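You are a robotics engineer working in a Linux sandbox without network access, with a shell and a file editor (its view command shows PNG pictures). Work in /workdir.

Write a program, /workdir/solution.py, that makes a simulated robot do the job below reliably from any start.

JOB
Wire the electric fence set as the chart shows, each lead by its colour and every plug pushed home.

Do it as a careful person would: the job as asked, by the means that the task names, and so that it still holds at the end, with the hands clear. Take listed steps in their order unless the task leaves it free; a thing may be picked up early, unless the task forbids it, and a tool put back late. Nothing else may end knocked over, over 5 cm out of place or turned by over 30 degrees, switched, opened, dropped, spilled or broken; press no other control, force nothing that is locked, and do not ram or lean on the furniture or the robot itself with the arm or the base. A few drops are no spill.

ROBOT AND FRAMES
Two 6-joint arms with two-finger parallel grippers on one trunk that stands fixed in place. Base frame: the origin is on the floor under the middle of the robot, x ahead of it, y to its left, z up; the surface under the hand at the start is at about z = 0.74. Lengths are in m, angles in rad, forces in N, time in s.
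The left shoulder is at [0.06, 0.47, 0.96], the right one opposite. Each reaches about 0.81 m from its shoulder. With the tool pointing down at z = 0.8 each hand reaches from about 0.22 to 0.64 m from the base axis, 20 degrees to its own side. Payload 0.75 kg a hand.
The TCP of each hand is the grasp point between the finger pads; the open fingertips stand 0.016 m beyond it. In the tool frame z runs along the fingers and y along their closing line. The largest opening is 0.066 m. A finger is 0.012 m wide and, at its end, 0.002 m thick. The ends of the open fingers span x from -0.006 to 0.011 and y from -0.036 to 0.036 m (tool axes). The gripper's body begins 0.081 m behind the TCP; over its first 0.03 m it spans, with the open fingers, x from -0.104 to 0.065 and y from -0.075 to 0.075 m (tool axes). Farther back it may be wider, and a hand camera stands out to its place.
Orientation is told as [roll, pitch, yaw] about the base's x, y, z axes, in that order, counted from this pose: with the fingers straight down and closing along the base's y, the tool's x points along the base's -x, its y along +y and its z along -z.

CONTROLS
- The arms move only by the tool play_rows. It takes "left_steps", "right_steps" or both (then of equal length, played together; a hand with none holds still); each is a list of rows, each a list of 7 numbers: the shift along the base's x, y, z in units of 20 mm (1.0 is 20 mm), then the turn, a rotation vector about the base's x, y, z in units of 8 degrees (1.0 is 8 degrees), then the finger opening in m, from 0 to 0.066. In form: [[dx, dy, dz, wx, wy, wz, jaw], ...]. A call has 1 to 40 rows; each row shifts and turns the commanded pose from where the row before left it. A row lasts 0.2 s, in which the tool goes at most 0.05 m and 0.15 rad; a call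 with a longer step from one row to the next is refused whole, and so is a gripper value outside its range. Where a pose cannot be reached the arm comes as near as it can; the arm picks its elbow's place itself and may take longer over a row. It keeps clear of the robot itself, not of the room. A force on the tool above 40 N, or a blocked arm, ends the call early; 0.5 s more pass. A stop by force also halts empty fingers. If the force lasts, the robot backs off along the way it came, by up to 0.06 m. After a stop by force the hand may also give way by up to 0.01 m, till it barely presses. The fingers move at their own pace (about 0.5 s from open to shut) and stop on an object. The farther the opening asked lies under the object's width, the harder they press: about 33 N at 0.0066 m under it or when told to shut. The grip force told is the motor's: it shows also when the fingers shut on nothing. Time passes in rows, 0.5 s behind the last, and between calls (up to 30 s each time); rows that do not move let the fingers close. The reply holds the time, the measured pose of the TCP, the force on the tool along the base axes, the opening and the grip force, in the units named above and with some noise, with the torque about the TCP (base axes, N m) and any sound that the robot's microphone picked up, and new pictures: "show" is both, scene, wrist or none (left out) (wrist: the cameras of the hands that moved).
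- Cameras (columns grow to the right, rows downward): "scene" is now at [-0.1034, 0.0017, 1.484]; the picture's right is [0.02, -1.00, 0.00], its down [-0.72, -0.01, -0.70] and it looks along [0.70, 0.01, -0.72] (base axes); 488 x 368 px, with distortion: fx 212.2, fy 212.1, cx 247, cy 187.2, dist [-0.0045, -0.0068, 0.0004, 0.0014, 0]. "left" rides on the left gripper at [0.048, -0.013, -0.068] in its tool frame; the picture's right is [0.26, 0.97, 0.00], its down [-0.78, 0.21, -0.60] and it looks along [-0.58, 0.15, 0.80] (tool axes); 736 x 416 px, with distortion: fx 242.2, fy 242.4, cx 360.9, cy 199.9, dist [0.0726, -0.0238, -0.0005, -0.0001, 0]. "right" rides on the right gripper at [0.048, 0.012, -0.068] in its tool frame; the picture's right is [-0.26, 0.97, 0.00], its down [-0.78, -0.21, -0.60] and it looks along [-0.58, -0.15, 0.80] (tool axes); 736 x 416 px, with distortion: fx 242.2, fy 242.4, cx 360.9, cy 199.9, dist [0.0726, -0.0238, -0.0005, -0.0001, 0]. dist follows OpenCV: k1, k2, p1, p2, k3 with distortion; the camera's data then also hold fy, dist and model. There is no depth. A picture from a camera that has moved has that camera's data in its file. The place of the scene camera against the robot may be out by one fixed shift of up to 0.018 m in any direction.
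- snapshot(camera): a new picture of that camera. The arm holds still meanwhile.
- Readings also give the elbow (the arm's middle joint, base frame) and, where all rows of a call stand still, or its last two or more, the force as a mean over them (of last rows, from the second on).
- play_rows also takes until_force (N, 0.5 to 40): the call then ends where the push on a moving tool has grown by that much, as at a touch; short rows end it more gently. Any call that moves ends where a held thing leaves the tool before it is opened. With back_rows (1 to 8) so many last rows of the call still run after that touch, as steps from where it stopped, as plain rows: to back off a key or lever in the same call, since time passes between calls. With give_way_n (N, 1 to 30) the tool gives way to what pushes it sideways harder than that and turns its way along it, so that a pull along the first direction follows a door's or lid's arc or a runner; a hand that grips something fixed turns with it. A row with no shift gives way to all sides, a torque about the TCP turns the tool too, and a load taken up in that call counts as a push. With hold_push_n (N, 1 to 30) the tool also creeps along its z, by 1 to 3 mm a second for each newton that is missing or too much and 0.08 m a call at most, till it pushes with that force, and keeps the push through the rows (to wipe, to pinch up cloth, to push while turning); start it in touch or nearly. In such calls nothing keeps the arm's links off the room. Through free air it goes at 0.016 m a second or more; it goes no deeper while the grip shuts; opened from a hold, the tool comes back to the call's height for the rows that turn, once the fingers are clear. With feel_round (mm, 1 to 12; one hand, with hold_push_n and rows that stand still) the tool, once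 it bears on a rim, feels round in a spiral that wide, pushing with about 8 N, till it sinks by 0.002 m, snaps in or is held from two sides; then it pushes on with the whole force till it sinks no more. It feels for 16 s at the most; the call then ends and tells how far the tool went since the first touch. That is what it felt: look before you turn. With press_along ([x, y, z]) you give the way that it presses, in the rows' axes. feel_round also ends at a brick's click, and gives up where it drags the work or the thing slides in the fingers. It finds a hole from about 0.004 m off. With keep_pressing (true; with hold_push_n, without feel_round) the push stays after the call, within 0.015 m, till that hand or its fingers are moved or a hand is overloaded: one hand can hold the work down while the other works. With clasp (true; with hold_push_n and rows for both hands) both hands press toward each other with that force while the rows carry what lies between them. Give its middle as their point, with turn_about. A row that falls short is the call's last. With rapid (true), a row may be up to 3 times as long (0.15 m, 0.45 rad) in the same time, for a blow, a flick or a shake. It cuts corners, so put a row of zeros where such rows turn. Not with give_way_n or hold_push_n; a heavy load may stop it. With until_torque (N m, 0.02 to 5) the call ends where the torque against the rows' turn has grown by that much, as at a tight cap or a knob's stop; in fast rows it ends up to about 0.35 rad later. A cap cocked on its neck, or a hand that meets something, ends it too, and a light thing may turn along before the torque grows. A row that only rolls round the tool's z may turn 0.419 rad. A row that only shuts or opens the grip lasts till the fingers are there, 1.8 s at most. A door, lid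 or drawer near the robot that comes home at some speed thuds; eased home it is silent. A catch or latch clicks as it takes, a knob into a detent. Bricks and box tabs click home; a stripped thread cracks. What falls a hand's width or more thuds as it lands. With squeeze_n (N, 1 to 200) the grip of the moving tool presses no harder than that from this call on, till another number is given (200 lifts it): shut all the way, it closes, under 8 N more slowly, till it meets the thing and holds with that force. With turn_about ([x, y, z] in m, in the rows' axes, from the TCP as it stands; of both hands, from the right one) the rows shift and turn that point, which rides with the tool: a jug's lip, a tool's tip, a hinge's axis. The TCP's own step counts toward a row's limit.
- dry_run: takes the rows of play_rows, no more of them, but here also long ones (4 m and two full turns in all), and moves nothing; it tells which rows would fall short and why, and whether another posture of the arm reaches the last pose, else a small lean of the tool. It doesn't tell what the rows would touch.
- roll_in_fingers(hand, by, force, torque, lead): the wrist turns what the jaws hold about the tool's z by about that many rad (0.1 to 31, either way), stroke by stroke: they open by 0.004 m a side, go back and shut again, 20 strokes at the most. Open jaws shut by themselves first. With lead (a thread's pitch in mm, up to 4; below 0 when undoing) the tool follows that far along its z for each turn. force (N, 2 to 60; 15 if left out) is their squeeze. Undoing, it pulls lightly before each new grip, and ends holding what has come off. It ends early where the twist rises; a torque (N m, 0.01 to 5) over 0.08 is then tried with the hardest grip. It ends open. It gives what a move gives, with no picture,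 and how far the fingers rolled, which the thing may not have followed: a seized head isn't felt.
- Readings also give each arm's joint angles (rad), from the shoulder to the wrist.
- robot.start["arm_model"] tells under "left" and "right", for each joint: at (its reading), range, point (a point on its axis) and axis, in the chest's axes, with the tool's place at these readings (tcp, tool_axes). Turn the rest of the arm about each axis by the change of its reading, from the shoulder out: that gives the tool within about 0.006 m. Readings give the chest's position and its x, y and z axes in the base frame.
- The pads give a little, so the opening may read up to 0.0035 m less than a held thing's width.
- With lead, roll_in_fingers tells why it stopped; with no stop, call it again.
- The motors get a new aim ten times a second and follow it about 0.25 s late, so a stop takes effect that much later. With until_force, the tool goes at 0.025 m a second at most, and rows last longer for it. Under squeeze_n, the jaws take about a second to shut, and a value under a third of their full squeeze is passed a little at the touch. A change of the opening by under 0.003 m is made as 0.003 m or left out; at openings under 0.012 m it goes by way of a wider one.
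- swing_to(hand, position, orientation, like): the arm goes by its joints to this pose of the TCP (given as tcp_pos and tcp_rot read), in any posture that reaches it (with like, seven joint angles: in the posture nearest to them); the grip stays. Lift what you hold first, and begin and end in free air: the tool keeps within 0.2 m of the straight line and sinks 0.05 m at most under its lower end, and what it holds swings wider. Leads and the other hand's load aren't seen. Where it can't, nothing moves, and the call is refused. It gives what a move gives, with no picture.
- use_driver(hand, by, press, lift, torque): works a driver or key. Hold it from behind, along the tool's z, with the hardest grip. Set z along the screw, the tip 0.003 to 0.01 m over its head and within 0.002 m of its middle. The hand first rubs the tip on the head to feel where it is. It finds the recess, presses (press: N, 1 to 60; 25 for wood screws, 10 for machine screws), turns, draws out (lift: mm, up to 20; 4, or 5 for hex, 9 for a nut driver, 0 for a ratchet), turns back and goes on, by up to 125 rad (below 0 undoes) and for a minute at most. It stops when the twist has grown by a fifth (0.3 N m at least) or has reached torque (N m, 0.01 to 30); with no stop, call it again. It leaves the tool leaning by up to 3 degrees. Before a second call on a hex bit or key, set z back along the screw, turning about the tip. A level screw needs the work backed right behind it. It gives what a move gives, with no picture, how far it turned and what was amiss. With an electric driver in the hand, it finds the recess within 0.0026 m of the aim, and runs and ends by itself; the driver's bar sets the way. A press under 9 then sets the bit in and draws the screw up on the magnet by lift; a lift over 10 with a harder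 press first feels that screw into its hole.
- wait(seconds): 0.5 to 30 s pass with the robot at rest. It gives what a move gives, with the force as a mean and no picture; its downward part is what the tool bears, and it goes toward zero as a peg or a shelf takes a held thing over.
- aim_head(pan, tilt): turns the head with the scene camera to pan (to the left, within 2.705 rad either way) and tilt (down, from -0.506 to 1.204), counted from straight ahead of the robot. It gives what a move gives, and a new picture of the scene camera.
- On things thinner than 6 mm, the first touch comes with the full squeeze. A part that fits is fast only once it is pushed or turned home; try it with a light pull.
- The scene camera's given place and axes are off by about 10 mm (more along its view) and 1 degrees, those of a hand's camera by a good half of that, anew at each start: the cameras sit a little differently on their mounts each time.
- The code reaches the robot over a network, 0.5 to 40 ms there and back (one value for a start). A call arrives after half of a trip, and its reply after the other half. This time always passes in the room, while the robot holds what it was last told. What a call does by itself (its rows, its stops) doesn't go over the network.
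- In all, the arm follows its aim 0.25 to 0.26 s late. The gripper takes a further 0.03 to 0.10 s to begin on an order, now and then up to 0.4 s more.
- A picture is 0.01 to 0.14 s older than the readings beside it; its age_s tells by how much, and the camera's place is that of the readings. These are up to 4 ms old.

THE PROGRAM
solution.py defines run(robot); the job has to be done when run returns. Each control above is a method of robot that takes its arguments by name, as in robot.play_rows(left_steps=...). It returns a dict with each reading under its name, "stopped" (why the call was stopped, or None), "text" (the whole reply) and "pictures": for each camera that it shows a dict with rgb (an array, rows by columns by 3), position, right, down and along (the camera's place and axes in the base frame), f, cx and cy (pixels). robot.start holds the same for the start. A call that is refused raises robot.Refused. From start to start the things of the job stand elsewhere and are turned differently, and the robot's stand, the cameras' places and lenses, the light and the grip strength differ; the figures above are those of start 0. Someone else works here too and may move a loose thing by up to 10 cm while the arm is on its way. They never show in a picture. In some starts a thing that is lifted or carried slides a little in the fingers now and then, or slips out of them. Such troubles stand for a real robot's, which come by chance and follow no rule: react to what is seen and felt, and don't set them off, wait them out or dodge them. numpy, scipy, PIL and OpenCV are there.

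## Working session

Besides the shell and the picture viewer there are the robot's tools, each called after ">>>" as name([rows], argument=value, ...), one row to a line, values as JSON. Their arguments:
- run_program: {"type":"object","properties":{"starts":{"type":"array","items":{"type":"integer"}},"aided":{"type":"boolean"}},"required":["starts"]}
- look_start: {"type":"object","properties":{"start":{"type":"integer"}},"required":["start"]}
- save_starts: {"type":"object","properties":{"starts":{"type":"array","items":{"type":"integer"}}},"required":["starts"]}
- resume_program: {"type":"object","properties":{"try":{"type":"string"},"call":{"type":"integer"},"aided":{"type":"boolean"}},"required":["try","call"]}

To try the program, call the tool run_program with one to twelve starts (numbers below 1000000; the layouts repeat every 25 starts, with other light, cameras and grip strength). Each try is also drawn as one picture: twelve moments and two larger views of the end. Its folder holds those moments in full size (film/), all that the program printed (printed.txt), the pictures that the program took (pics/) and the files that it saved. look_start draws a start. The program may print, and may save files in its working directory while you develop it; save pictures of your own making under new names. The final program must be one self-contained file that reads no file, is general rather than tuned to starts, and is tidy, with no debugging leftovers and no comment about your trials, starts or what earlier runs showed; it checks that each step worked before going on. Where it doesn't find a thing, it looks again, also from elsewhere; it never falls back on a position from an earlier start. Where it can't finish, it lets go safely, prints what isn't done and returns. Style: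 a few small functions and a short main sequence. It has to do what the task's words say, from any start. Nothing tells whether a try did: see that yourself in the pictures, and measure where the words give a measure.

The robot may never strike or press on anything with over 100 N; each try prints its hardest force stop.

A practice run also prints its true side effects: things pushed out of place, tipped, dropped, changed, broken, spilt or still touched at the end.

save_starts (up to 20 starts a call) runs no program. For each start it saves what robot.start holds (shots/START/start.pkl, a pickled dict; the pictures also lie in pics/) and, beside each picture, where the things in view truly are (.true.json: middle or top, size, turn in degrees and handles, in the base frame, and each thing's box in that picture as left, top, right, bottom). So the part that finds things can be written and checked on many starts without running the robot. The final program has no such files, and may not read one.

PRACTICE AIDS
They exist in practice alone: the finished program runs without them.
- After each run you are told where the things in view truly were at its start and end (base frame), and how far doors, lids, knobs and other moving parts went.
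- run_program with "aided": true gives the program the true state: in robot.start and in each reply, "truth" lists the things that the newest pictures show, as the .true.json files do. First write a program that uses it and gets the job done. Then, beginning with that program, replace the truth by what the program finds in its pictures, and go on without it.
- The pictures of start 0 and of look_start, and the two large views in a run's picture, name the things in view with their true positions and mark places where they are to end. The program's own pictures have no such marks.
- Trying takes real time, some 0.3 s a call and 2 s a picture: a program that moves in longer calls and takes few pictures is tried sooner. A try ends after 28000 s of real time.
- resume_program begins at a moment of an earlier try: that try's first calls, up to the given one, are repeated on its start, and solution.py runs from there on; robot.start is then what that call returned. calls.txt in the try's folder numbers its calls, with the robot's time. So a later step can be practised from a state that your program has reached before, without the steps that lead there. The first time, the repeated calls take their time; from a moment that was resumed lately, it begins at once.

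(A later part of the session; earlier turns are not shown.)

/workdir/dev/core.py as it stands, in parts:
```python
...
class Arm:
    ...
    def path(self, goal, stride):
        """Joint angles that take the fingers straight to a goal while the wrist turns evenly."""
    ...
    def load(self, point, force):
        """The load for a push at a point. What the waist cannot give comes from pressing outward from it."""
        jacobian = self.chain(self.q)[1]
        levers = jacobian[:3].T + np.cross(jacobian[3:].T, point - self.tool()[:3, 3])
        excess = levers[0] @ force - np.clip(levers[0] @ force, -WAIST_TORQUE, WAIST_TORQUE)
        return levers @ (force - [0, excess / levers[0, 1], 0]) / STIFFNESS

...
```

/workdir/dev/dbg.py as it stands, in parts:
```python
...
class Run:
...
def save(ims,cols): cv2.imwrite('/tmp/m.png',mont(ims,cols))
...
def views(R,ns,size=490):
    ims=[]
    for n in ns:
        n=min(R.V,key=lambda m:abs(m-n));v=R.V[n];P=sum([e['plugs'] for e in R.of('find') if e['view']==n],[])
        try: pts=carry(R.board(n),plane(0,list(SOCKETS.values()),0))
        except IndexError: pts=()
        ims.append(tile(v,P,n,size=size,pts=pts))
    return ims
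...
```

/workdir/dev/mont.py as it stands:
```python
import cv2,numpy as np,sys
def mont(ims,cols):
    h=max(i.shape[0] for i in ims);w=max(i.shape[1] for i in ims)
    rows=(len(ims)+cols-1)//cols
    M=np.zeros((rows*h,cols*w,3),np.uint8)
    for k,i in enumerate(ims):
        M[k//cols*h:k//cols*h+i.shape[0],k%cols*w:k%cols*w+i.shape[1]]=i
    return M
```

```bash
cd /workdir; sed -n 1,270p dev/src/p5*
```

```text
# ---------------------------------------------------------------- finding

def take_turn(arm, board):
    for other in board.arms:
        if other is not arm:
            other.park()


def nearest_arm(board, along):
    """Gives the turn to the arm on whose side a place along the row is."""
    arm = max(board.arms, key=lambda arm: arm.sign * (along + board.state[1]) + 0.1 * (not arm.is_parked()))
    take_turn(arm, board)
    return arm


def lookout(arm, board, back, along, height, tilt, yaw=0):
    """Takes the hand to a place in front of the devices, or to one near it, and takes a picture."""
    for outward, steeper in itertools.product((0, 0.05, -0.05, 0.1), (0, 10, -10)):
        target = board.frame() @ pose([-back, along + outward * arm.sign, height - SOCKET_Z], [0, 0, np.radians(yaw)])
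        target = target @ leaning(tilt - steeper)
        if arm.reaches(target):
            arm.hop(target)
            return arm.look()
    raise Trouble("no place to look from")


def survey(arm, board):
    """Learns where the arm's fingers show in its camera and where the sockets are; notes the plugs that it sees."""
    def tour(jaw, *places):
        arm.jaw = jaw
        views = [lookout(arm, board, back, along * arm.sign, height, tilt, yaw * arm.sign)
                 for back, along, height, tilt, yaw in places]
        arm.shadows[jaw] = finger_shadow(views)
        return views

    take_turn(arm, board)
    wide = tour(OPEN, (0.17, 0.3, 0.91, 0, 0), (0.15, 0.3, 0.88, 25, 0), (0.15, 0.18, 0.88, 20, 0),
                (0.15, 0.06, 0.88, 25, 0))
    arm.mount = fit_mount(wide[0], arm.mount, arm.shadows[OPEN])
    if len(board.update(arm, wide, (0.75, 0.87, 1, 1.15, 1.33))) < 5:
        raise Trouble("the sockets were not found")
    tour(HELD, (0.17, 0.06, 0.865, 0, 0), (0.17, 0.12, 0.865, 0, 0))
    narrow = tour(NARROW, (0.08, 0.06, 0.865, 20, 40), (0.16, 0.18, 0.9, 0, 0), (0.08, 0.3, 0.865, 20, -45))
    board.update(arm, narrow)
    for view, colour in itertools.product(wide + narrow, CHART):
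        shadow = arm.shadows[OPEN if view in wide else NARROW]
        board.plugs[colour] = distinct(board.plugs[colour] + find_plugs(view, colour, board.frame(), shadow))


def search(board, colour, names, yaw, least):
    """Looks over the table, first where it last saw them, till it has seen a loose plug for each named socket."""
    hints = [board.local(plug)[:2] for plug in board.plugs[colour]]
    middle = np.mean(hints or [[-0.1, SOCKETS[names[0]]]], 0)
    grid = sorted(itertools.product((-0.07, -0.17), np.arange(-0.48, 0.5, 0.12)),
                  key=lambda place: np.linalg.norm(place - middle))
    plugs = []
    for x, y in hints + grid:
        if len(plugs) < len(names) and all(distance(plug, board.lying(x, y)) > 0.02 for plug in plugs):
            with contextlib.suppress(Trouble):
                arm = nearest_arm(board, y)
                view = lookout(arm, board, 0.03 - x, y, 0.91, 15, yaw)
                board.update(arm, [view])
                plugs = distinct(plugs + find_plugs(view, colour, board.frame(), arm.shadows[NARROW], least))
    if not plugs:
        raise Trouble("no loose plug was found")
    unseen = sorted(board.plugs[colour], key=lambda old: -min(distance(old, plug) for plug in plugs))
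    board.plugs[colour] = (plugs + unseen)[:max(len(plugs), len(names))]
    return plugs


# ---------------------------------------------------------------- choosing

def can_grip(arm, board, tool):
    """Whether the arm gets to a grip, clear of the devices, with its forearm off the trunk and roll to spare."""
    if not (board.is_clear(tool) and arm.reaches(tool, tool @ HOVER)):
        return False
    _, _, elbow, _, _, roll = arm.goal(tool)
    return elbow < 2.6 and abs(roll) < 2.75


def approach(arm, socket, grip):
    """The socket's pose, rolled so that the arm reaches it with a well bent elbow; None if there is none."""
    choices = []
    for roll in np.radians([0, 15, -15, 30, -30]):
        rolled = socket @ pose(turn=[roll, 0, 0])
        if arm.reaches(*[rolled @ pose([x, 0, 0]) @ grip for x in (-0.01, -0.095)]):
            elbow = arm.goal(rolled @ pose([-BODY / 2, 0, 0]) @ grip)[2]
            if elbow > 0.95:
                choices.append((min(elbow, 1.25) - 0.2 * abs(roll), rolled))
    return max(choices, key=lambda choice: choice[0])[1] if choices else None


def pairings(board, colour, plugs, names):
    """The pairs of a plug and a socket, first those that leave the lead's other plug at rest and near its socket."""
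    def cost(pair):
        start, end = board.local(pair[0])[1], SOCKETS[pair[1]]
        total = abs(end - start)
        for other in [board.local(plug)[1] for plug in board.plugs[colour][:2] if plug is not pair[0]]:
            left = sum(abs(SOCKETS[name] - other) for name in names if name != pair[1])
            total += 2 * max(0, 0.08 - np.sign(start - other) * (end - other)) + 0.3 * left + 3 * max(0, left - 0.4)
        return total

    return sorted(itertools.product(plugs[:len(names)], names), key=cost)


def direct_grip(arm, board, plug, name, along):
    """A grip that takes a plug from where it lies into a socket, or None."""
    for tilt in (30, 35, 25):
        grip = pose([along, 0, GRIP_Z]) @ leaning(tilt)
        if can_grip(arm, board, plug @ grip) and approach(arm, board.socket(name), grip) is not None:
            return grip
    return None


def choose(board, colour, plugs, names, along):
    """A plug and its socket, with an arm and a grip that take it straight there if there are such."""
    pairs = pairings(board, colour, plugs, names)
    for plug, name in pairs[:2]:
        for arm in sorted(board.arms, key=lambda arm: -arm.sign * board.socket(name)[1, 3]):
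            grip = direct_grip(arm, board, plug, name, along)
            if grip is not None:
                return plug, name, arm, grip
    return *pairs[0], None, None


def free_places(board, plug, name):
    """Places to lay a plug at on the way to its socket, first those that are clear of other plugs."""
    _, y, yaw = board.local(plug)
    others = [other @ pose([back, 0, 0]) for plugs in board.plugs.values() for other in plugs if other is not plug
              for back in (0, -0.04)]
    places = [board.lying(-0.11, SOCKETS[name] + rest * (y - SOCKETS[name]), left * yaw)
              for left, rest in itertools.product((0, 0.4, 0.7), (0, 0.2, 0.4, 0.6, 0.8))]
    return sorted(places, key=lambda place: any(distance(place, other) < 0.035 for other in others))


def clearance(board, colour, along):
    """How far a place along the row is from the loose leads of other colours; negative between their plugs."""
    spans = [[board.local(plug)[1] for plug in plugs] for other, plugs in board.plugs.items() if other != colour]
    return min([max(min(span) - along, along - max(span)) for span in spans if span] + [0.04])


def detour(board, plug, places, lap):
    """An arm and a grip that take a plug to one of the places, and that place; the grip differs from lap to lap."""
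    skews, turns = np.roll((0, 25, -25, 40, -40), -(lap // 2)), np.roll((0, 180), lap)
    grips = itertools.product(skews, (-0.006, -0.018), (0, 20, -20), turns, (15, 30, 0))
    for (skew, along, roll, turn, tilt), arm in itertools.product(grips, board.arms):
        grip = pose([along, 0, GRIP_Z + 0.002 * bool(roll)], [0, 0, np.radians(turn + skew)]) @ leaning(tilt, roll)
        if can_grip(arm, board, plug @ grip):
            for place in places:
                if can_grip(arm, board, place @ grip):
                    return arm, grip, place
    raise Trouble("the plug lies out of reach")


# ---------------------------------------------------------------- handling

def hover(arm, board, colour, plug, grip):
    """Takes the open hand over a plug; returns the plug's pose as seen from there."""
    take_turn(arm, board)
    for _ in range(4):
        expected = plug
        arm.hop(plug @ grip @ HOVER)
        seen = find_plugs(arm.look(), colour, board.frame(), arm.shadows[NARROW])
        plug = min(seen, key=lambda each: distance(each, expected), default=None)
        if plug is None or distance(plug, expected) > 0.03 or abs(gap(plug, expected)[5]) > 0.8:
            raise Trouble("the plug is not where it was")
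        if distance(plug, expected) < 0.008 and abs(gap(plug, expected)[5]) < 0.15:
            break
    return plug


def pick_up(arm, tool, lift=0.035):
    """Comes down with shut fingers, opens them just over the plug to sweep other cords aside, and takes it."""
    arm.jaw = SHUT
    for height in (0.03, 0.018, 0.016, 0.015):
        arm.move(pose([0, 0, height]) @ tool, 0.015)
        if height < 0.02 and abs((np.linalg.inv(tool) @ arm.tool())[1, 3]) < 0.0012:
            break
    grasp(arm, tool)
    arm.haul(pose([0, 0, lift]) @ tool)


def grasp(arm, tool):
    arm.grip(SNUG)
    arm.move(tool, 0.005, load=0)
    if arm.tool()[2, 3] - tool[2, 3] > 0.005:
        raise Trouble("something is in the way of the fingers")
    arm.grip(0.0)
    if not is_holding(arm):
        arm.grip(SNUG)
        raise Trouble("the fingers did not close on the plug")


def is_holding(arm):
    return arm.jaw == 0 and 0.0015 < arm.width < 0.018


def let_go(arm):
    arm.grip(NARROW)
    arm.move(pose([-0.012, 0, 0.045]) @ arm.tool(), 0.015)


def recover(arm, board):
    """After a step that failed: lowers what the hand holds to the table and opens the hand."""
    with contextlib.suppress(Trouble):
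        if is_holding(arm):
            tool = pose([min(0, -0.08 - board.local(arm.tool())[0]), 0, 0]) @ arm.tool()
            arm.move(tool, 0.015)
            arm.move(pose([0, 0, PLUG_Z + GRIP_Z + 0.004 - tool[2, 3]]) @ tool, 0.015)
    with contextlib.suppress(Trouble):
        if arm.jaw != NARROW:
            let_go(arm)


def measure_hold(arm, board, colour, name, grip):
    """The tool's pose from the held plug, by two pictures of the plug against the table."""
    views = [lookout(arm, board, 0.125, SOCKETS[name] + side, 0.832, 5) for side in (0.015, -0.015)]
    scores = [np.maximum(colour_score(view, colour), cv2.erode(colour_score(view, "grey"), None)) for view in views]
    score = without_cords(np.maximum(np.minimum(*scores), np.sign(arm.shadows[HELD]))) * (arm.shadows[HELD] < 0)
    tool = arm.tool(views[1].q)
    plug = expected = tool @ np.linalg.inv(grip)
    for _ in range(2):
        plug, contrast = fit_plug(views[1], score, plug, [0.003, 0.0007, 0.0015, 0, 0.12, 0], 15)
    if np.linalg.norm(gap(plug, expected)[3:]) < 0.12:
        plug, contrast = fit_plug(views[1], score, expected, [0.003, 0.0007, 0.0015, 0, 0.03, 0], 15)
    if contrast < 0.5 or not is_holding(arm):
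        raise Trouble("the plug is not square in the fingers")
    return np.linalg.inv(plug) @ tool


def is_sound(grip):
    """Whether a grip is firm and lets the pin go in before the fingers meet the device."""
    return -0.012 < grip[0, 3] < 0.003 and grip[2, 3] < 0.017 and 23 < np.degrees(np.arcsin(grip[0, 2])) < 43


# ---------------------------------------------------------------- plugging in
# Here a hold is the tool's pose from the tip of the plug's pin.

def tip_at(arm, socket, hold):
    return (np.linalg.inv(socket) @ arm.tool() @ np.linalg.inv(hold))[:3, 3]


def press(arm, spot, hold, force):
    """Presses on along a socket's axis from the depth at which the pin is; returns where its tip is then."""
    deep = tip_at(arm, spot, hold)[0] + 0.002 * np.sign(force)
    with contextlib.suppress(Trouble):
        arm.move(spot @ pose([deep, 0, 0]) @ hold, 0.001, arm.load(spot[:3, 3], force * spot[:3, 0]))
    return tip_at(arm, spot, hold)


def wiggle(arm, spot, hold, force):
    """Presses at the depth at which the pin is, swaying; returns where its tip is then."""
    with contextlib.suppress(Trouble):
        arm.sway(spot @ pose([tip_at(arm, spot, hold)[0], 0, 0]) @ hold, spot[:3, 3], force * spot[:3, 0])
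    return tip_at(arm, spot, hold)


def set_on(arm, spot, hold):
    """Lines the pin up with a spot of the face and sets it on it."""
    for deep in (-0.012, -0.008, -0.006, -0.005, -0.004):
        arm.move(spot @ pose([deep, 0, 0]) @ hold, 0.015)
        if deep > -0.01 and np.linalg.norm(tip_at(arm, spot, hold)[1:]) < 0.001:
            break
    arm.move(spot @ pose([0.0005, 0, 0]) @ hold, 0.003, load=0)


def feel_hold(arm, socket, hold):
    """Mends the hold by a touch below the socket; the pictures leave it unsure along their line of sight."""
```

```bash
cd /workdir; sed -n 271,540p dev/src/p5*; cat dev/solution_wrap.py; cat solution.py; cat dev/wrap.py
```

```text
    spot = socket @ pose([0, 0, -0.011])
    set_on(arm, spot, hold)
    depths = [press(arm, spot, hold, 2)[0] for _ in range(2)]
    while len(depths) < 5 and depths[-1] - depths[-2] > 0.001:
        depths.append(press(arm, spot, hold, 2)[0])
    sight = [-0.02, 0, 0] - (hold @ arm.mount)[:3, 3]
    return pose(np.r_[depths[-1], 0.6 * depths[-1] * sight[1:] / sight[0]]) @ hold


def start_pin(arm, spot, hold):
    """Tries the pin at a spot and lets the socket's funnel guide it; returns the bore's pose, or None."""
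    set_on(arm, spot, hold)
    for force, least in ((4, -0.005), (6, 0.0008), (7, 0.0012), (8, 0.0015), (9, 0.0035)):
        tip = wiggle(arm, spot, hold, force)
        if tip[0] > 0.0035 and np.linalg.norm(tip[1:]) > 0.006:
            raise Trouble("the plug has turned in the fingers")
        if tip[0] > 0.0035:
            return spot @ pose(tip * [0, 1, 1])
        if tip[0] < least:
            break
        if tip[0] > 0.001:
            spot = spot @ pose(tip * [0, 0.6, 0.6])
    return None


def push_home(arm, bore, hold, pin, strongest, rock=0):
    """Pushes a started plug harder and harder, rocking it by some degrees; tells whether it snapped home."""
    tip = tip_at(arm, bore, hold)
    rocks = itertools.cycle(np.radians(rock) * np.array([[0, 0, 0], [0, -1, 0], [0, 0, 1], [0, 0, -1], [0, 1, 0]]))
    for force, turn in zip(range(6, strongest + 1, 2), rocks):
        if "snap" not in arm.heard and tip[0] < pin + 0.003 and is_holding(arm):
            press(arm, bore @ pose(tip * [0, 1, 1], turn), hold, force)
            tip = tip_at(arm, bore, hold)
    press(arm, bore @ pose(tip * [0, 1, 1]), hold, 0)
    return "snap" in arm.heard


def seat(arm, bore, hold, pin, deep):
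    """Grips a started plug afresh, more fully, and pushes it home. One that will not go is drawn out."""
    hold = pose([-BODY / 2 - pin - 0.006, 0, 0.009] - hold[:3, 3]) @ hold
    for strongest, rock in ((18, 0), (22, 2), (26, 1.5)):
        grasp(arm, bore @ pose([np.clip(deep, 0.004, pin - 0.004), 0, 0]) @ hold)
        if push_home(arm, bore, hold, pin, strongest, rock):
            return True
        deep = tip_at(arm, bore, hold)[0]
    for force in range(2, 16, 2):
        if tip_at(arm, bore, hold)[0] > 0:
            press(arm, bore, hold, -force)
    return False


def plug_in(arm, board, colour, name, grip):
    """Takes the held plug to a socket and pushes it home; tells whether that worked."""
    pin, socket = PINS[colour], approach(arm, board.socket(name), grip)
    if socket is None:
        return False
    roll, hold = np.linalg.inv(board.socket(name)) @ socket, pose([-BODY / 2 - pin, 0, 0]) @ grip
    for side in (0.03, -0.03):
        place = board.socket(name) @ pose([-0.018, side, 0.045]) @ roll @ hold
        if arm.reaches(place):
            arm.haul(place)
            board.update(arm, [arm.look()])
    socket = board.socket(name) @ pose([0, 0, 0.0012]) @ roll
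    arm.haul(socket @ pose([-0.018, 0, 0]) @ hold)
    hold, arm.heard = feel_hold(arm, socket, hold), ""
    board.started.add(name)
    for sideways, up in ((0, 0), (0, -3), (0, 3), (3, 0), (-3, 0)):
        bore = start_pin(arm, socket @ pose([0, sideways / 1000, up / 1000]), hold)
        if bore is not None:
            strongest = 14 if hold[0, 3] + BODY / 2 + pin < -0.001 else 8
            if push_home(arm, bore, hold, pin, strongest) or seat(arm, bore, hold, pin, tip_at(arm, bore, hold)[0]):
                return True
            break
    arm.haul(socket @ pose([-0.02, 0, 0]) @ hold)
    board.started.remove(name)
    return False


# ---------------------------------------------------------------- the job

def deliver(arm, board, colour, name, plug, grip):
    """Takes a plug into its socket. Where that fails, it sets the plug down near the socket and mends its grip."""
    place = next((place for place in free_places(board, plug, name) if can_grip(arm, board, place @ grip)), plug)
    pick_up(arm, hover(arm, board, colour, plug, grip) @ grip)
    board.moved(colour, plug, place)
    tool = place @ grip
    for _ in range(3):
        held = measure_hold(arm, board, colour, name, grip)
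        if is_sound(held) and plug_in(arm, board, colour, name, held):
            board.wired.add(name)
            board.moved(colour, place)
            return let_go(arm)
        arm.hop(pose([0, 0, 0.002]) @ tool)
        lying = tool @ np.linalg.inv(held)
        if lying[2, 0] > 0:  # A raised pin sinks back to the table, whereas the cord may keep a raised tail up.
            lying = board.lying(*board.local(lying))
        grip = direct_grip(arm, board, lying, name, -0.006)
        if grip is None:
            break
        tool = lying @ grip
        tool[2, 3] = max(tool[2, 3], PLUG_Z + GRIP_Z)
        grasp(arm, tool)
    raise Trouble("the plug would not go in")


def finish(board, colour, name):
    """Goes back to a socket where a plug may have been left part way in, and pushes that home."""
    arm, grip = nearest_arm(board, SOCKETS[name]), pose([-0.006, 0, 0.009]) @ leaning(30)
    board.started.remove(name)
    if name not in board.update(arm, [lookout(arm, board, 0.07, SOCKETS[name], 0.9, 20)]):
        bore, hold = approach(arm, board.socket(name), grip), pose([-BODY / 2 - PINS[colour], 0, 0]) @ grip
        if bore is None:
            raise Trouble("the socket is out of reach")
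        for height in (0.045, 0.02):
            arm.move(bore @ pose([0.004, 0, height]) @ hold, 0.015)
        arm.heard = ""
        board.started.add(name)
        if not seat(arm, bore, hold, PINS[colour], 0.004):
            raise Trouble("the plug would not go home")
        board.wired.add(name)
        let_go(arm)


def lay(board, colour, plug, places, lap=0):
    """Takes a plug to one of the places."""
    arm, grip, place = detour(board, plug, places, lap)
    pick_up(arm, hover(arm, board, colour, plug, grip) @ grip)
    board.moved(colour, plug, place)
    arm.hop(pose([0, 0, 0.004]) @ place @ grip)
    let_go(arm)


def lay_aside(board, colour, name):
    """Takes a socket's plug out from between those of another lead, which would else get wound round its cord."""
    along = max(SOCKETS[name] + np.arange(0, 0.06, 0.005), key=lambda y: clearance(board, colour, y))
    if len(board.plugs[colour]) > 1 and clearance(board, colour, along) > 0.03:
        plug = min(board.plugs[colour], key=lambda plug: abs(board.local(plug)[1] - SOCKETS[name]))
        if clearance(board, colour, board.local(plug)[1]) < 0.015:
            lay(board, colour, plug, [board.lying(-0.09, along)])


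def pull_cord(arm, board, start, spots, lap):
    """Grips a cord at one of the spots and draws it away from its start; returns the shift, or None."""
    swerves = np.roll((0, 0.9, -0.9), -(lap // 3))
    for length, spot, swerve, turn in itertools.product((0.075, 0.045), spots, swerves, (0, np.pi)):
        tool, back = spot @ pose([0, 0, 0.014], [0, 0, turn]) @ DOWN, board.local(spot)[0]
        way = carry(pose(turn=[0, 0, swerve]), gap(start, spot)[:3]) * length / distance(start, spot)
        way = pose([np.clip(back + way[0], -0.23, -0.08) - back, way[1], 0])
        if distance(tool, way @ tool) > 0.04 and can_grip(arm, board, tool) and can_grip(arm, board, way @ tool):
            arm.hop(tool @ HOVER)
            pick_up(arm, tool, 0.01)
            arm.haul(pose([0, 0, 0.01]) @ way @ tool)
            let_go(arm)
            return way
    return None


def tug(board, colour, plug, lap):
    """Draws a plug out from under other things by a free stretch of its cord, a farther one from lap to lap."""
    start = plug @ pose([-0.024, 0, -0.004])
    for stretch in range(3):
        x, y, _ = board.local(start @ pose([-0.036, 0, 0]))
        arm = nearest_arm(board, y)
        spots, end = follow_cord(lookout(arm, board, 0.02 - x, y, 0.91, 0), colour, start, arm.shadows[NARROW])
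        way = pull_cord(arm, board, start, spots, lap) if stretch >= lap % 3 else None
        if way is not None:
            return board.moved(colour, plug, way @ plug)
        start = end
    raise Trouble("no free stretch of the cord is in reach")


def advance(board, colour, names, attempt):
    """Tries to get a plug of a lead into one of the named sockets.

    Attempts go in laps of three, each a little different: two take the plug, the third only frees it."""
    lap, step = divmod(attempt, 3)
    if step < 2 and board.started.intersection(names):
        return finish(board, colour, min(board.started.intersection(names)))
    for _ in range(3):
        plugs = search(board, colour, names, (0, 25, -25)[lap * step % 3], 0.85 if lap and step == 2 else 1.1)
        if lap > 1:
            plugs = [plugs[lap % len(plugs)]]
        along = (-0.006, -0.009, -0.006, -0.006, -0.003)[attempt % 5]
        plug, name, arm, grip = choose(board, colour, plugs, names, along)
        if step == 2:
            return tug(board, colour, plug, lap)
        if grip is not None:
            return deliver(arm, board, colour, name, plug, grip)
        lay(board, colour, plug, free_places(board, plug, name), lap)


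def safely(step, board, colour, *arguments):
    """Does a step on a lead; where it fails, says why and frees the hands."""
    try:
        step(board, colour, *arguments)
    except Trouble as trouble:
        print(f"{colour} lead: {trouble}")
        for arm in board.arms:
            recover(arm, board)


def wire(board, colour):
    """Puts the plugs of a lead into their sockets."""
    attempt = 0
    while attempt < 15 and max(arm.time for arm in board.arms) < TIME_LIMIT:
        names = [name for name in CHART[colour] if name not in board.wired]
        if not names:
            break
        safely(advance, board, colour, names, attempt)
        attempt = attempt + 1 if board.wired.isdisjoint(names) else 0


def inspect(board):
    """Looks along the row: a socket whose ring shows has lost its plug."""
    for along in (-0.36, -0.2, -0.03, 0.11, 0.3):
        with contextlib.suppress(Trouble):
            arm = nearest_arm(board, along)
            board.wired -= set(board.update(arm, [lookout(arm, board, 0.07, along, 0.9, 20)]))


def withdraw(arms):
    for arm in arms * 2:
        with contextlib.suppress(Trouble):
            arm.park()


def find_board(robot, arms):
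    """Finds the row of devices with the head's camera and surveys it with both hands' cameras."""
    for pan, tilt in ((0.0, 0.85), (-0.25, 0.7), (0.1, 1.0)):
        withdraw(arms)
        place = locate_board(View(robot.aim_head(pan=pan, tilt=tilt)["pictures"]["scene"]))
        with contextlib.suppress(Trouble):
            if place is not None:
                board = Board(arms, place)
                for arm in arms[::-1]:
                    survey(arm, board)
                return board
    return None


def wire_all(board):
    """Clears the long green lead off the others, wires all in the chart's order, and makes good what is amiss."""
    for name in CHART["green"] * 2:
        safely(lay_aside, board, "green", name)
    for _ in range(2):
        if len(board.wired) < len(SOCKETS):
            for colour in CHART:
                wire(board, colour)
            inspect(board)
    return board.wired


def run(robot):
    arms = [Arm(robot, "left"), Arm(robot, "right")]
    board = find_board(robot, arms)
    wired = wire_all(board) if board else set()
    withdraw(arms)
    for colour, names in CHART.items():
        for name in set(names) - wired:
            print(f"Not done: the {colour} lead is not in {name}.")
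import sys;sys.path.insert(0,'/workdir/dev')
from wrap import run
import sys,os;sys.path.insert(0,'/workdir/dev')
from wrap import run,force_tugs,force_regrips
import wrap
def run(robot):
    here=os.getcwd();print(here[-24:])
    if here.endswith(('start26','start30')): force_regrips()
    if here.endswith(('start27','start31')): force_tugs()
    wrap.run(robot)
"""dev wrapper: logs calls and the core's steps"""
import sys;sys.path.insert(0,'/workdir/dev')
import core,pickle,numpy as np,time,traceback,copy,shutil
from core import gap,pose
LOG=[];S=dict(pick='',n=0,t=0,truth=None,board=None,F=[],r=None)
def out(*a): print('%d|%.0f'%(S['n'],S['t']),*a)
def mm(x,d=1): return '['+' '.join('%.*f'%(d,v*1e3) for v in np.ravel(x))+']'
def pp(P): return '(%.0f %.0f %.0f)'%tuple(S['board'].local(P)*[1e3,1e3,57.3])
class Proxy:
    def __init__(s,r): s.r=r;s.start=r.start;s.Refused=r.Refused;LOG.append(dict(k='start',r=r.start))
    def __getattr__(s,name):
        f=getattr(s.r,name)
        def call(**kw):
            S['n']+=1;r=f(**kw);S['t']=r.get('time',S['t']);S['r']=r
            if r.get('truth') and r.get('pictures'):S['truth']=r['truth']
            if r.get('heard') or r.get('stopped'): r.get('heard')=='snap' and not r.get('stopped') or out('   *',r.get('heard') or '',(r.get('stopped') or '').split('):')[-1].split(';')[0].split('(')[0][-24:])
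            LOG.append(dict(k='call',n=S['n'],name=name,kw=kw,r={k:v for k,v in r.items() if k!='pictures' or name=='aim_head'}))
            return r
        return call
def hook(owner,name,after=None,before=None):
    f=getattr(owner,name,None)
    if f is None: print('no hook',name);return
    def g(*a,**k):
        if before: before(*a,**k)
        r=f(*a,**k)
        if after: after(r,*a,**k)
        return r
    setattr(owner,name,g)
def rec(k,**kw): LOG.append(dict(k=k,n=S['n'],**kw))
def on_look(v,arm): v.n=S['n'];v.side=arm.side;v.truth=S['truth'];rec('view',view=v)
def on_update(r,b,arm,views,*a,**k):
    S['board']=b;rec('update',names=r,state=b.state.copy(),sd=np.sqrt(np.diag(b.cover)),side=arm.side,views=[v.n for v in views])
    if set(r)&b.wired: out('  RING at wired',set(r)&b.wired)
def on_go(r,arm,goal,stride=0,load=None):
    rec('move',side=arm.side,target=arm.tool(goal),tool=arm.tool(),push=None if load is None else np.zeros(6),q=arm.q,sag=arm.sag.copy(),fr=arm.friction.copy(),w=arm.width,jaw=arm.jaw)
def on_bear(r,arm,target,point,force):
    rec('move',side=arm.side,target=target,tool=arm.tool(),push=force,q=arm.q,sag=arm.sag.copy(),fr=arm.friction.copy(),w=arm.width,jaw=arm.jaw)
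def on_find(r,view,colour,board,*a): rec('find',view=view.n,colour=colour,plugs=r,board=board)
def on_survey(r,arm,b):
    rec('survey',side=arm.side,mount=arm.mount,shadow=arm.shadows[core.HELD],shadows=arm.shadows);out('survey',arm.side,mm(b.state[:3]),'mount',mm(arm.mount[:3,3]-arm.told_mount[:3,3]))
def on_search(r,b,colour,*a): out(colour,*[pp(p) for p in r])
def on_hover(r,arm,b,colour,plug,grip,*a): S['pick']='%s %s t%.0f'%(arm.side[0],pp(r),np.degrees(np.arccos(-grip[2,2])));rec('pick',side=arm.side,colour=colour,plug=r,grip=grip)
def pre_grasp(arm,tool): S['g']=tool
def on_grasp(r,arm,tool): out('  grasp',S['pick'],'w%.1f dz%.1f'%(arm.width*1e3,(arm.tool()[2,3]-tool[2,3])*1e3));S['pick']='AGAIN'
def on_detour(r,*a): out('  DETOUR',r[0].side[0],'grip',mm(r[1][:3,3],0),np.degrees(gap(core.DOWN,r[1])[3:]).round(),'to',pp(r[2]))
def on_held(g,arm,board,colour,name,grip,*a):
    V=[e['view'] for e in LOG if e['k']=='view'][-2:];view=V[1]
    rec('held',view=view.n,views=[v.n for v in V],colour=colour,grip=g,prior=grip,tool=arm.tool(view.q),name=name);S['held']='%s %s %.0f'%(name,mm(g[:3,3]),np.degrees(np.arcsin(g[0,2])));S['F']=[]
    if not core.is_sound(g): out('   UNSOUND',S['held'])
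def pre_press(arm,socket,hold,force): S['F'].append([force,np.full(3,np.nan),0])
def on_press(t,arm,socket,hold,force,*a):
    S['F'][-1][1:]=t,np.linalg.norm(S['r'][arm.side+'_wrist_force']);rec('press',force=force,tip=t,socket=socket,hold=hold,side=arm.side)
def trace(): s=' '.join('%.0f:%.1f'%(f,t[0]*1e3) for f,t,F in S['F'])+' '+mm(S['F'][-1][1][1:]);S['F']=[];return s
def on_feel(r,arm,socket,hold): out('  ',S['held'],'r%.0f'%np.degrees(np.arcsin(socket[2,1])),'touch',trace());S['socket']=socket
def on_start(r,arm,spot,hold):
    if r is None: out('   MISS',mm((np.linalg.inv(S['socket'])@spot)[1:3,3],0),trace())
    else: S['in']='bore '+mm((np.linalg.inv(S['socket'])@r)[1:3,3])+' '+trace().split(' [')[0]+' |'
def on_push(r,*a): rec('push',ok=r,F=list(S['F']));F=max(f[2] for f in S['F']);out('   OK' if r else '   stuck',S.get('in',''),trace(),'F%.0f'%F);S['in']=''
hook(core.Arm,'look',on_look);hook(core.Board,'update',on_update);hook(core.Arm,'go',on_go);hook(core.Arm,'sway',on_bear);hook(core,'find_plugs',on_find)
hook(core,'survey',on_survey);hook(core,'search',on_search);hook(core,'hover',on_hover);hook(core,'grasp',on_grasp,pre_grasp);hook(core,'measure_hold',on_held);hook(core,'push_home',on_push)
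hook(core,'press',on_press,pre_press);hook(core,'wiggle',on_press,pre_press);hook(core,'tug',lambda r,*a:out('  tug done'),lambda b,c,p,lap:(out('  TUG',pp(p),'lap',lap),S.update(pick='cord')));hook(core,'finish',None,lambda b,c,n:out('  FINISH',n));hook(core,'feel_hold',on_feel);hook(core,'start_pin',on_start);hook(core,'detour',on_detour)
def force_tugs():
    f=core.advance;cnt=[0];done=set()
    def g(b,colour,names,attempt):
        key=(colour,len(names))
        if key not in done:
            done.add(key);cnt[0]+=1
            try: f(b,colour,names,2+3*(1+cnt[0]%4))
            except core.Trouble as t:
                print('tug lead:',t)
                for a in b.arms: core.recover(a,b)
        return f(b,colour,names,attempt)
    core.advance=g
def force_regrips():
    f=core.is_sound;d=core.deliver;st=dict(first=False);done=set()
    def g(arm,b,colour,name,*a):
        st['first']=name not in done;done.add(name);return d(arm,b,colour,name,*a)
    def h(grip):
        if sys._getframe(1).f_code.co_name=='deliver' and st['first']: st['first']=False;out('   FORCED',S['held']);return False
        return f(grip)
    core.deliver=g;core.is_sound=h
def run(robot,main=None):
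    shutil.copy(core.__file__,'core_used.py');t=time.time();so=sys.stdout;sys.stdout=open('log.txt','w',1)
    try: (main or core.run)(Proxy(robot))
    except Exception: traceback.print_exc(file=sys.stdout)
    out('real %.0f s'%(time.time()-t));pickle.dump(LOG,open('log.pkl','wb'));sys.stdout=so
    print('wired',len(S['board'].wired))
```

```bash
cd /workdir; cat dev/brief.sh; W=150 sh dev/brief.sh 029_start143 | cut -c1-150 | head -170
```

```text
#!/bin/sh
# only the unusual lines of the logs
for d in "$@"; do echo "== $d"; grep -E -B1 "lead:|stuck|MISS|UNSOUND|DETOUR|TUG|FINISH|RING|\*|Not done|Error|w1[3-9]" /workdir/runs/$d/log.txt | grep -v '^--' | cut -c1-${W:-150}; done
== 029_start143
88|175    battery CHARGE [-1.5 -1.1 13.8] 32 r0 touch 2:1.0 2:1.5 [0.6 -0.9]
100|194    stuck bore [-0.6 0.7] 4:1.1 6:2.7 7:3.4 8:4.2 | 6:4.5 8:4.7 0:4.9 [0.2 0.2] F25
117|215 yellow (-117 123 -46)
117|215   DETOUR l grip [-6 0 13] [  0. -15.   0.] to (-110 370 0)
219|369 black (-81 255 -36) (-96 350 -18)
219|369   DETOUR l grip [-6 0 15] [ 20. -15.  -3.] to (-110 170 -0)
231|387   grasp l (-80 256 -39) t25 w12.0 dz3.1
black lead: a cord holds the hand back
248|413 black (-21 435 73) (-124 207 -125)
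248|413   DETOUR l grip [-6 0 13] [  0. -15.   0.] to (-110 170 -0)
black lead: the plug is not where it was
256|437 black (-21 436 73) (-121 203 -138)
256|437   TUG (-121 203 -138) lap 0
black lead: no free stretch of the cord is in reach
266|455 black (-21 436 73) (-121 203 -137)
266|455   DETOUR l grip [-6 0 13] [ 23.  -0. 178.] to (-110 170 0)
black lead: a pose is out of reach
278|482 black (-21 436 72) (-123 206 -126)
278|482   DETOUR l grip [-6 0 13] [ 23.  -0. 178.] to (-110 170 -0)
black lead: a pose is out of reach
291|511 black (-21 435 73) (-119 199 -147)
291|511   TUG (-119 199 -147) lap 1
black lead: no free stretch of the cord is in reach
301|530 black (-21 436 73) (-121 204 -135)
black lead: the plug lies out of reach
305|542 black (-21 436 73) (-119 200 -144)
black lead: the plug lies out of reach
309|550 black (-21 436 73) (-124 206 -125)
309|550   TUG (-21 436 73) lap 2
black lead: the fingers did not close on the plug
334|595 black (-22 439 68) (-140 198 -55)
334|595   DETOUR l grip [-6 0 13] [  3. -15.  25.] to (-110 170 0)
black lead: the plug is not where it was
344|614 black (-22 438 68) (-139 198 -62)
black lead: the plug is not where it was
352|642 black (-22 438 68) (-139 199 -61)
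352|642   TUG (-139 199 -61) lap 3
black lead: no free stretch of the cord is in reach
362|661 black (-22 438 68) (-139 199 -62)
black lead: the plug lies out of reach
366|670 black (-23 439 68) (-139 199 -56)
black lead: the plug lies out of reach
370|684 black (-22 438 67) (-139 197 -61)
370|684   TUG (-22 438 67) lap 4
383|706   grasp cord w2.5 dz-1.0
black lead: a cord holds the hand back
438|787    arrester IN [-6.6 0.3 13.7] 31 r0 touch 2:2.3 2:1.9 [-0.1 -2.4]
450|805    stuck bore [-1.2 -0.5] 4:0.1 6:0.8 7:4.2 | 6:7.3 8:9.0 10:9.7 12:9.7 14:11.0 0:10.4 [1.0 -0.8] F30
533|914 blue (-64 -135 8) (-74 -41 8)
blue lead: something is in the way of the fingers
591|997    arrester OUT [-6.2 -0.1 15.9] 32 r0 touch 2:1.1 2:1.0 [-2.0 -0.8]
603|1014    stuck bore [-0.3 1.6] 4:2.2 6:3.2 7:4.6 | 6:5.6 8:7.1 10:7.4 12:7.4 14:7.4 0:7.3 [2.0 0.1] F28
807|1317    tester GROUND [-5.8 0.3 14.1] 31 r0 touch 2:2.0 2:2.5 [-0.9 -1.0]
812|1327    MISS [-0 0] 4:-0.3 6:-0.1 [-5.5 -0.6]
841|1384 black (-29 405 36) (-116 197 -167)
841|1384   DETOUR l grip [-6 0 13] [  0. -15.   0.] to (-110 170 0)
889|1464 black (-104 178 -47) (-122 315 61)
889|1464   DETOUR l grip [-6 0 13] [  0. -15.   0.] to (-110 170 0)
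black lead: the plug is not where it was
897|1481 black (-104 178 -47) (-120 320 58)
897|1481   DETOUR l grip [-6 0 13] [  0. -15.   0.] to (-110 170 -0)
black lead: the plug is not where it was
905|1497 black (-104 178 -47) (-120 320 57)
905|1497   TUG (-104 178 -47) lap 0
988|1625 black (-119 299 78)
998|1642   grasp l (-120 301 77) t30 w13.9 dz-0.2
black lead: a cord holds the hand back
1029|1691   grasp l (-117 293 93) t30 w12.0 dz1.8
1046|1713    UNSOUND energizer POWER [-14.6 0.1 8.9] 39
black lead: the fingers did not close on the plug
1070|1745 black (-102 83 -161)
1070|1745   TUG (-102 83 -161) lap 0
black lead: no free stretch of the cord is in reach
1078|1758 black (-102 82 -156)
1078|1758   DETOUR l grip [-6 0 13] [ 23.  -0. 178.] to (-110 60 0)
black lead: the plug is not where it was
1086|1768 black (-100 82 -164)
1086|1768   DETOUR l grip [-6 0 13] [ 23.  -0. 178.] to (-110 60 0)
black lead: the plug is not where it was
1098|1783 black (-92 86 12)
1098|1783   TUG (-92 86 12) lap 1
black lead: no free stretch of the cord is in reach
1106|1794 black (-91 86 13)
black lead: the plug is not where it was
1124|1822   grasp l (-101 81 4) t30 w12.0 dz-0.3
1138|1840    UNSOUND energizer POWER [-15.9 -0.3 7.4] 32
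1154|1862   grasp AGAIN w2.7 dz0.0
1167|1878    UNSOUND energizer POWER [-12.8 -0.8 6.4] 6
black lead: something is in the way of the fingers
1186|1905 black (-86 90 12)
1186|1905   TUG (-86 90 12) lap 2
black lead: no free stretch of the cord is in reach
1204|1931   grasp l (-86 90 12) t30 w12.2 dz1.3
1217|1947    UNSOUND energizer POWER [-0.9 -1.1 10.9] 23
```

```bash
cd /workdir; cat dev/dbg.py; sed -n 1,75p runs/029_start143/log.txt | cut -c1-140
```

```text
import sys;sys.path.insert(0,'/workdir/dev')
from core import *
import pickle,glob
from mont import mont
np.set_printoptions(precision=1,suppress=True,linewidth=200)
class Run:
    def __init__(s,name):
        s.dir=glob.glob('/workdir/runs/*%s'%name)[0] if '_' in str(name) else glob.glob('/workdir/runs/%03d_*'%int(name))[0]
        s.L=pickle.load(open(s.dir+'/log.pkl','rb'));s.V={e['n']:e['view'] for e in s.L if e['k']=='view'}
        s.sv={e['side']:e for e in s.L if e['k']=='survey'};s.start=s.L[0]['r']
    def of(s,k): return [e for e in s.L if e['k']==k]
    def board(s,n):
        st=[e for e in s.of('update') if e['n']<=n][-1]['state'];return pose([st[0],st[1],SOCKET_Z],[0,0,st[2]])
def tile(v,plugs=(),lab='',centre=None,r=None,size=200,mask=None,rgb=None,pts=()):
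    rgb=v.rgb if rgb is None else rgb
    if centre is None: k=size/736;u0=np.zeros(2);wh=(size,int(416*k))
    else: k=size/(2*r);u0=np.array(centre)-r;wh=(size,size)
    A=np.c_[np.eye(2)*k,-u0*k];im=cv2.warpAffine(np.ascontiguousarray(rgb[...,::-1]),A,wh,flags=cv2.INTER_CUBIC if k>1 else cv2.INTER_AREA)
    if mask is not None:
        m=cv2.warpAffine(mask.astype('f4'),A,wh)>0;cv2.drawContours(im,cv2.findContours(m.astype('u1'),cv2.RETR_LIST,cv2.CHAIN_APPROX_NONE)[0],-1,(255,255,0),1)
    for P,col in zip(plugs,[(255,0,255),(255,255,255),(0,255,255)]*9):
        for part in plug_parts(): cv2.polylines(im,[cv2.convexHull(((v.project(carry(P,part))-u0)*k*16).astype('i4'))],True,col,1,cv2.LINE_AA,4)
    for X in pts: cv2.drawMarker(im,tuple(((v.project(X)-u0)*k).round().astype(int).tolist()),(0,255,255),cv2.MARKER_CROSS,7)
    im=im[::-1,::-1].copy();cv2.putText(im,str(lab),(2,12),0,.42,(0,0,0),3);cv2.putText(im,str(lab),(2,12),0,.42,(255,255,255));return im
def save(ims,cols): cv2.imwrite('/tmp/m.png',mont(ims,cols))
def held(R,sel=slice(None)):
    ims=[]
    for e in R.of('held')[sel]:
        v=R.V[e['view']];c=v.project(carry(e['tool'],np.array([.008,0,.008])))
        ims.append(tile(v,[e['tool']@np.linalg.inv(e['grip'])],'%d %s'%(v.n,e['colour']),c,60,mask=R.sv[v.side]['shadow']))
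    return ims
def views(R,ns,size=490):
    ims=[]
    for n in ns:
        n=min(R.V,key=lambda m:abs(m-n));v=R.V[n];P=sum([e['plugs'] for e in R.of('find') if e['view']==n],[])
        try: pts=carry(R.board(n),plane(0,list(SOCKETS.values()),0))
        except IndexError: pts=()
        ims.append(tile(v,P,n,size=size,pts=pts))
    return ims
if __name__=='__main__':
    R=Run(sys.argv[1])
    if sys.argv[2]=='held': save(held(R)[:32],8)
    else: save(views(R,list(map(int,sys.argv[2:]))),3)
21|45 survey right [435.8 15.6 4.3] mount [0.4 1.5 -6.8]
41|97 survey left [442.2 8.6 -5.9] mount [-1.6 -1.8 6.9]
43|111 yellow (-111 106 -16) (-99 206 -11)
53|128   grasp l (-98 205 -11) t30 w12.0 dz1.3
88|175    battery CHARGE [-1.5 -1.1 13.8] 32 r0 touch 2:1.0 2:1.5 [0.6 -0.9]
100|194    stuck bore [-0.6 0.7] 4:1.1 6:2.7 7:3.4 8:4.2 | 6:4.5 8:4.7 0:4.9 [0.2 0.2] F25
105|199   grasp AGAIN w12.0 dz0.1
111|205    OK  6:5.8 8:6.0 10:6.0 12:7.5 14:9.5 0:10.0 [-0.7 1.0] F27
117|215 yellow (-117 123 -46)
117|215   DETOUR l grip [-6 0 13] [  0. -15.   0.] to (-110 370 0)
127|230   grasp l (-117 123 -47) t15 w12.0 dz-0.1
150|266 yellow (-112 370 37)
161|284   grasp l (-111 372 37) t30 w12.0 dz3.6
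200|338    panel OUT [-2.7 -0.7 14.9] 32 r0 touch 2:0.3 2:0.1 [-0.6 -1.9]
213|357    OK bore [0.2 1.7] 4:1.4 6:2.6 7:4.7 | 6:6.5 8:6.8 10:7.8 12:7.9 14:9.2 0:9.0 [0.4 0.4] F31
219|369 black (-81 255 -36) (-96 350 -18)
219|369   DETOUR l grip [-6 0 15] [ 20. -15.  -3.] to (-110 170 -0)
231|387   grasp l (-80 256 -39) t25 w12.0 dz3.1
black lead: a cord holds the hand back
248|413 black (-21 435 73) (-124 207 -125)
248|413   DETOUR l grip [-6 0 13] [  0. -15.   0.] to (-110 170 -0)
black lead: the plug is not where it was
256|437 black (-21 436 73) (-121 203 -138)
256|437   TUG (-121 203 -138) lap 0
black lead: no free stretch of the cord is in reach
266|455 black (-21 436 73) (-121 203 -137)
266|455   DETOUR l grip [-6 0 13] [ 23.  -0. 178.] to (-110 170 0)
black lead: a pose is out of reach
278|482 black (-21 436 72) (-123 206 -126)
278|482   DETOUR l grip [-6 0 13] [ 23.  -0. 178.] to (-110 170 -0)
black lead: a pose is out of reach
291|511 black (-21 435 73) (-119 199 -147)
291|511   TUG (-119 199 -147) lap 1
black lead: no free stretch of the cord is in reach
301|530 black (-21 436 73) (-121 204 -135)
black lead: the plug lies out of reach
305|542 black (-21 436 73) (-119 200 -144)
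black lead: the plug lies out of reach
309|550 black (-21 436 73) (-124 206 -125)
309|550   TUG (-21 436 73) lap 2
black lead: the fingers did not close on the plug
334|595 black (-22 439 68) (-140 198 -55)
334|595   DETOUR l grip [-6 0 13] [  3. -15.  25.] to (-110 170 0)
black lead: the plug is not where it was
344|614 black (-22 438 68) (-139 198 -62)
black lead: the plug is not where it was
352|642 black (-22 438 68) (-139 199 -61)
352|642   TUG (-139 199 -61) lap 3
black lead: no free stretch of the cord is in reach
362|661 black (-22 438 68) (-139 199 -62)
black lead: the plug lies out of reach
366|670 black (-23 439 68) (-139 199 -56)
black lead: the plug lies out of reach
370|684 black (-22 438 67) (-139 197 -61)
370|684   TUG (-22 438 67) lap 4
383|706   grasp cord w2.5 dz-1.0
black lead: a cord holds the hand back
396|731 red (-102 -280 -9) (-87 -186 -8)
406|746   grasp r (-86 -187 -9) t30 w12.0 dz0.4
438|787    arrester IN [-6.6 0.3 13.7] 31 r0 touch 2:2.3 2:1.9 [-0.1 -2.4]
450|805    stuck bore [-1.2 -0.5] 4:0.1 6:0.8 7:4.2 | 6:7.3 8:9.0 10:9.7 12:9.7 14:11.0 0:10.4 [1.0 -0.8] F30
455|810   grasp AGAIN w12.0 dz0.4
462|817    OK  6:10.4 8:10.8 10:10.2 12:10.6 14:12.8 16:14.3 0:14.3 [1.4 0.6] F29
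468|826 red (-115 -276 -44)
478|842   grasp r (-115 -277 -45) t30 w12.0 dz1.0
513|887    energizer FENCE [-7.7 0.1 13.2] 31 r0 touch 2:0.7 2:0.9 [0.7 -1.6]
525|903    OK bore [-0.8 -1.5] 4:1.1 6:4.2 | 6:8.1 8:9.8 10:13.0 0:13.5 [0.5 -0.7] F21
533|914 blue (-64 -135 8) (-74 -41 8)
blue lead: something is in the way of the fingers
549|940 blue (-59 -134 8) (-74 -41 8)
559|956   grasp r (-56 -134 8) t30 w12.0 dz4.3
591|997    arrester OUT [-6.2 -0.1 15.9] 32 r0 touch 2:1.1 2:1.0 [-2.0 -0.8]
603|1014    stuck bore [-0.3 1.6] 4:2.2 6:3.2 7:4.6 | 6:5.6 8:7.1 10:7.4 12:7.4 14:7.4 0:7.3 [2.0 0.1] F28
608|1020   grasp AGAIN w12.0 dz-0.9
613|1024    OK  6:7.5 8:8.9 10:9.8 12:12.2 0:12.8 [0.6 0.3] F18
```

```bash
cd /workdir; python3 -c "
import sys;sys.path.insert(0,'dev')
from dbg import *
R=Run('029_start143')
save(views(R,[43,219,223,244,248,266,841,889,988],490),3)"
```

```text
(no output)
```

View /tmp/m.png

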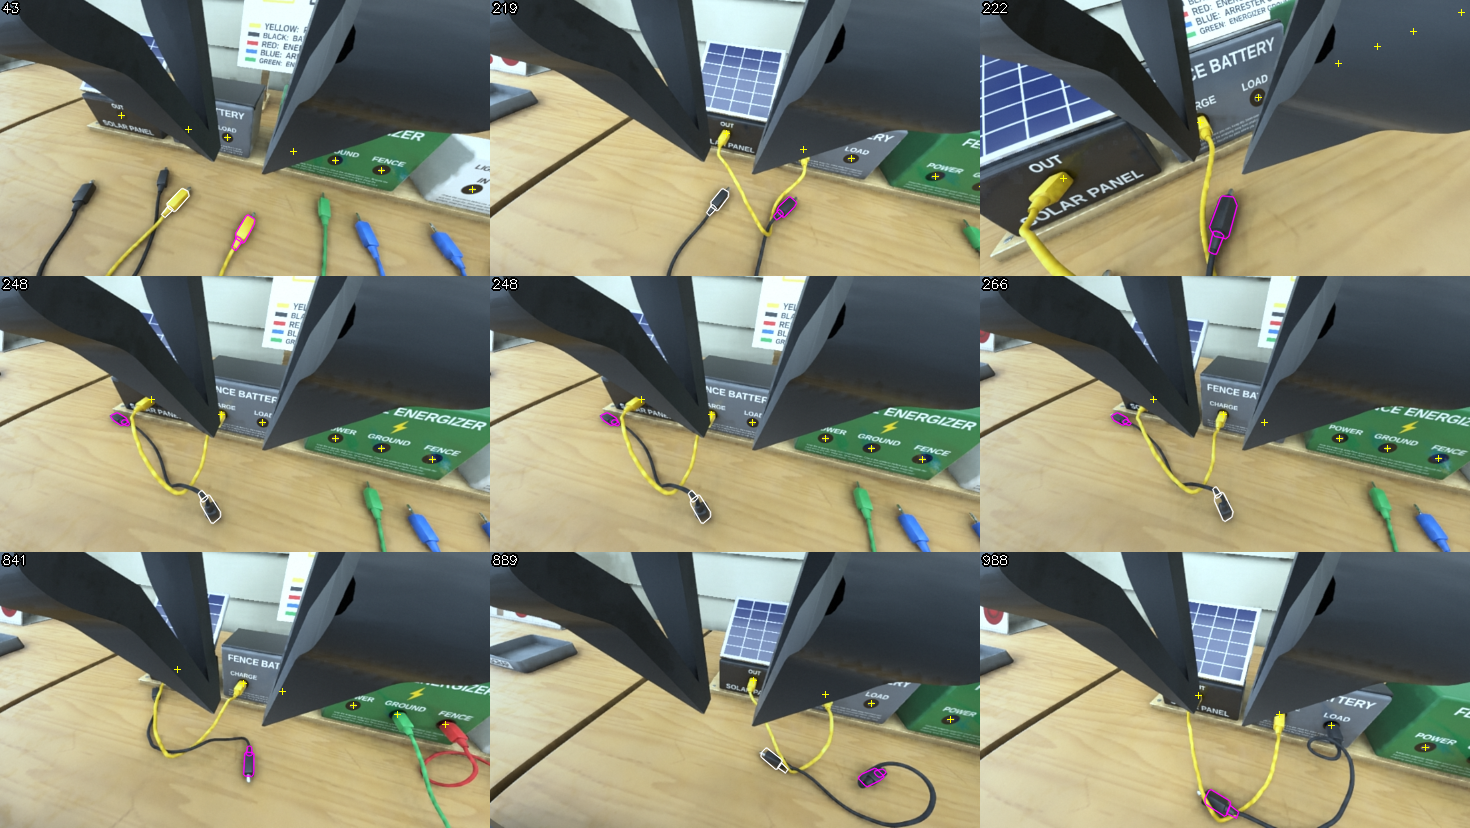

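```bash
cd /workdir; cat dev/tsurvey.py; python3 - <<'E'
import json,glob
d=json.load(open(sorted(glob.glob('/workdir/shots/18/pics/*scene*.true.json'))[0]))
print(json.dumps(d)[:1800])
E
```

```text
from dbg import *
S={}
for d in sorted(glob.glob('/workdir/runs/02[5678]_*')):
    R=Run(d.split('/')[-1]);n=R.sv['left']['n'];b=R.board(n);P={c:[] for c in CHART}
    for f in R.of('find'):
        if f['n']<=n: P[f['colour']]=distinct(P[f['colour']]+f['plugs'])
    S[d.split('/')[-1]]=(R.of('update')[3]['state'][:2],P)
pickle.dump(S,open('survey.pkl','wb'))
{"time_s": 0.0, "things": [{"name": "yellow lead", "centre": [0.256, 0.183, 0.743], "corners": [[0.324, 0.219, 0.748], [0.231, 0.227, 0.742], [0.219, 0.158, 0.742], [0.312, 0.121, 0.746]], "top_z": 0.748, "box": [177, 200, 206, 223]}, {"name": "yellow plug", "centre": [0.35, 0.214, 0.747], "size": [0.013, 0.013, 0.038], "yaw": -101.0, "tilt": 87, "foot_top_z": [0.739, 0.755], "box": [181, 191, 186, 200]}, {"name": "yellow plug", "centre": [0.338, 0.114, 0.746], "size": [0.013, 0.013, 0.038], "yaw": -106.0, "tilt": 90, "foot_top_z": [0.74, 0.753], "box": [205, 192, 209, 200]}, {"name": "black lead", "centre": [0.27, 0.257, 0.744], "corners": [[0.351, 0.247, 0.746], [0.301, 0.326, 0.747], [0.224, 0.266, 0.745], [0.254, 0.211, 0.745]], "top_z": 0.747, "box": [155, 196, 184, 224]}, {"name": "black plug", "centre": [0.325, 0.339, 0.746], "size": [0.013, 0.013, 0.038], "yaw": -63.0, "tilt": 90, "foot_top_z": [0.74, 0.753], "box": [151, 199, 156, 208]}, {"name": "black plug", "centre": [0.375, 0.259, 0.746], "size": [0.013, 0.013, 0.038], "yaw": -64.0, "tilt": 90, "foot_top_z": [0.74, 0.753], "box": [172, 187, 177, 196]}, {"name": "red lead", "centre": [0.266, -0.21, 0.743], "corners": [[0.335, -0.173, 0.746], [0.234, -0.173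, 0.742], [0.23, -0.239, 0.742], [0.321, -0.266, 0.746]], "top_z": 0.746, "box": [273, 190, 299, 213]}, {"name": "red plug", "centre": [0.364, -0.178, 0.746], "size": [0.013, 0.013, 0.042], "yaw": -99.0, "tilt": 90, "foot_top_z": [0.74, 0.753], "box": [273, 180, 276, 190]}, {"name": "red plug", "centre": [0.35, -0.271, 0.746], "size": [0.013, 0.013, 0.042], "yaw": -99.0, "tilt": 90, "foot_top_z": [0.74, 0.753], "box": [294, 181, 298, 191]}, {"name": "blue lead", "centre": [0.293, -0.091, 0.743], "corners": [[0.363, -0.127, 0.746], [0.349, -0.035, 0.746], [0
```

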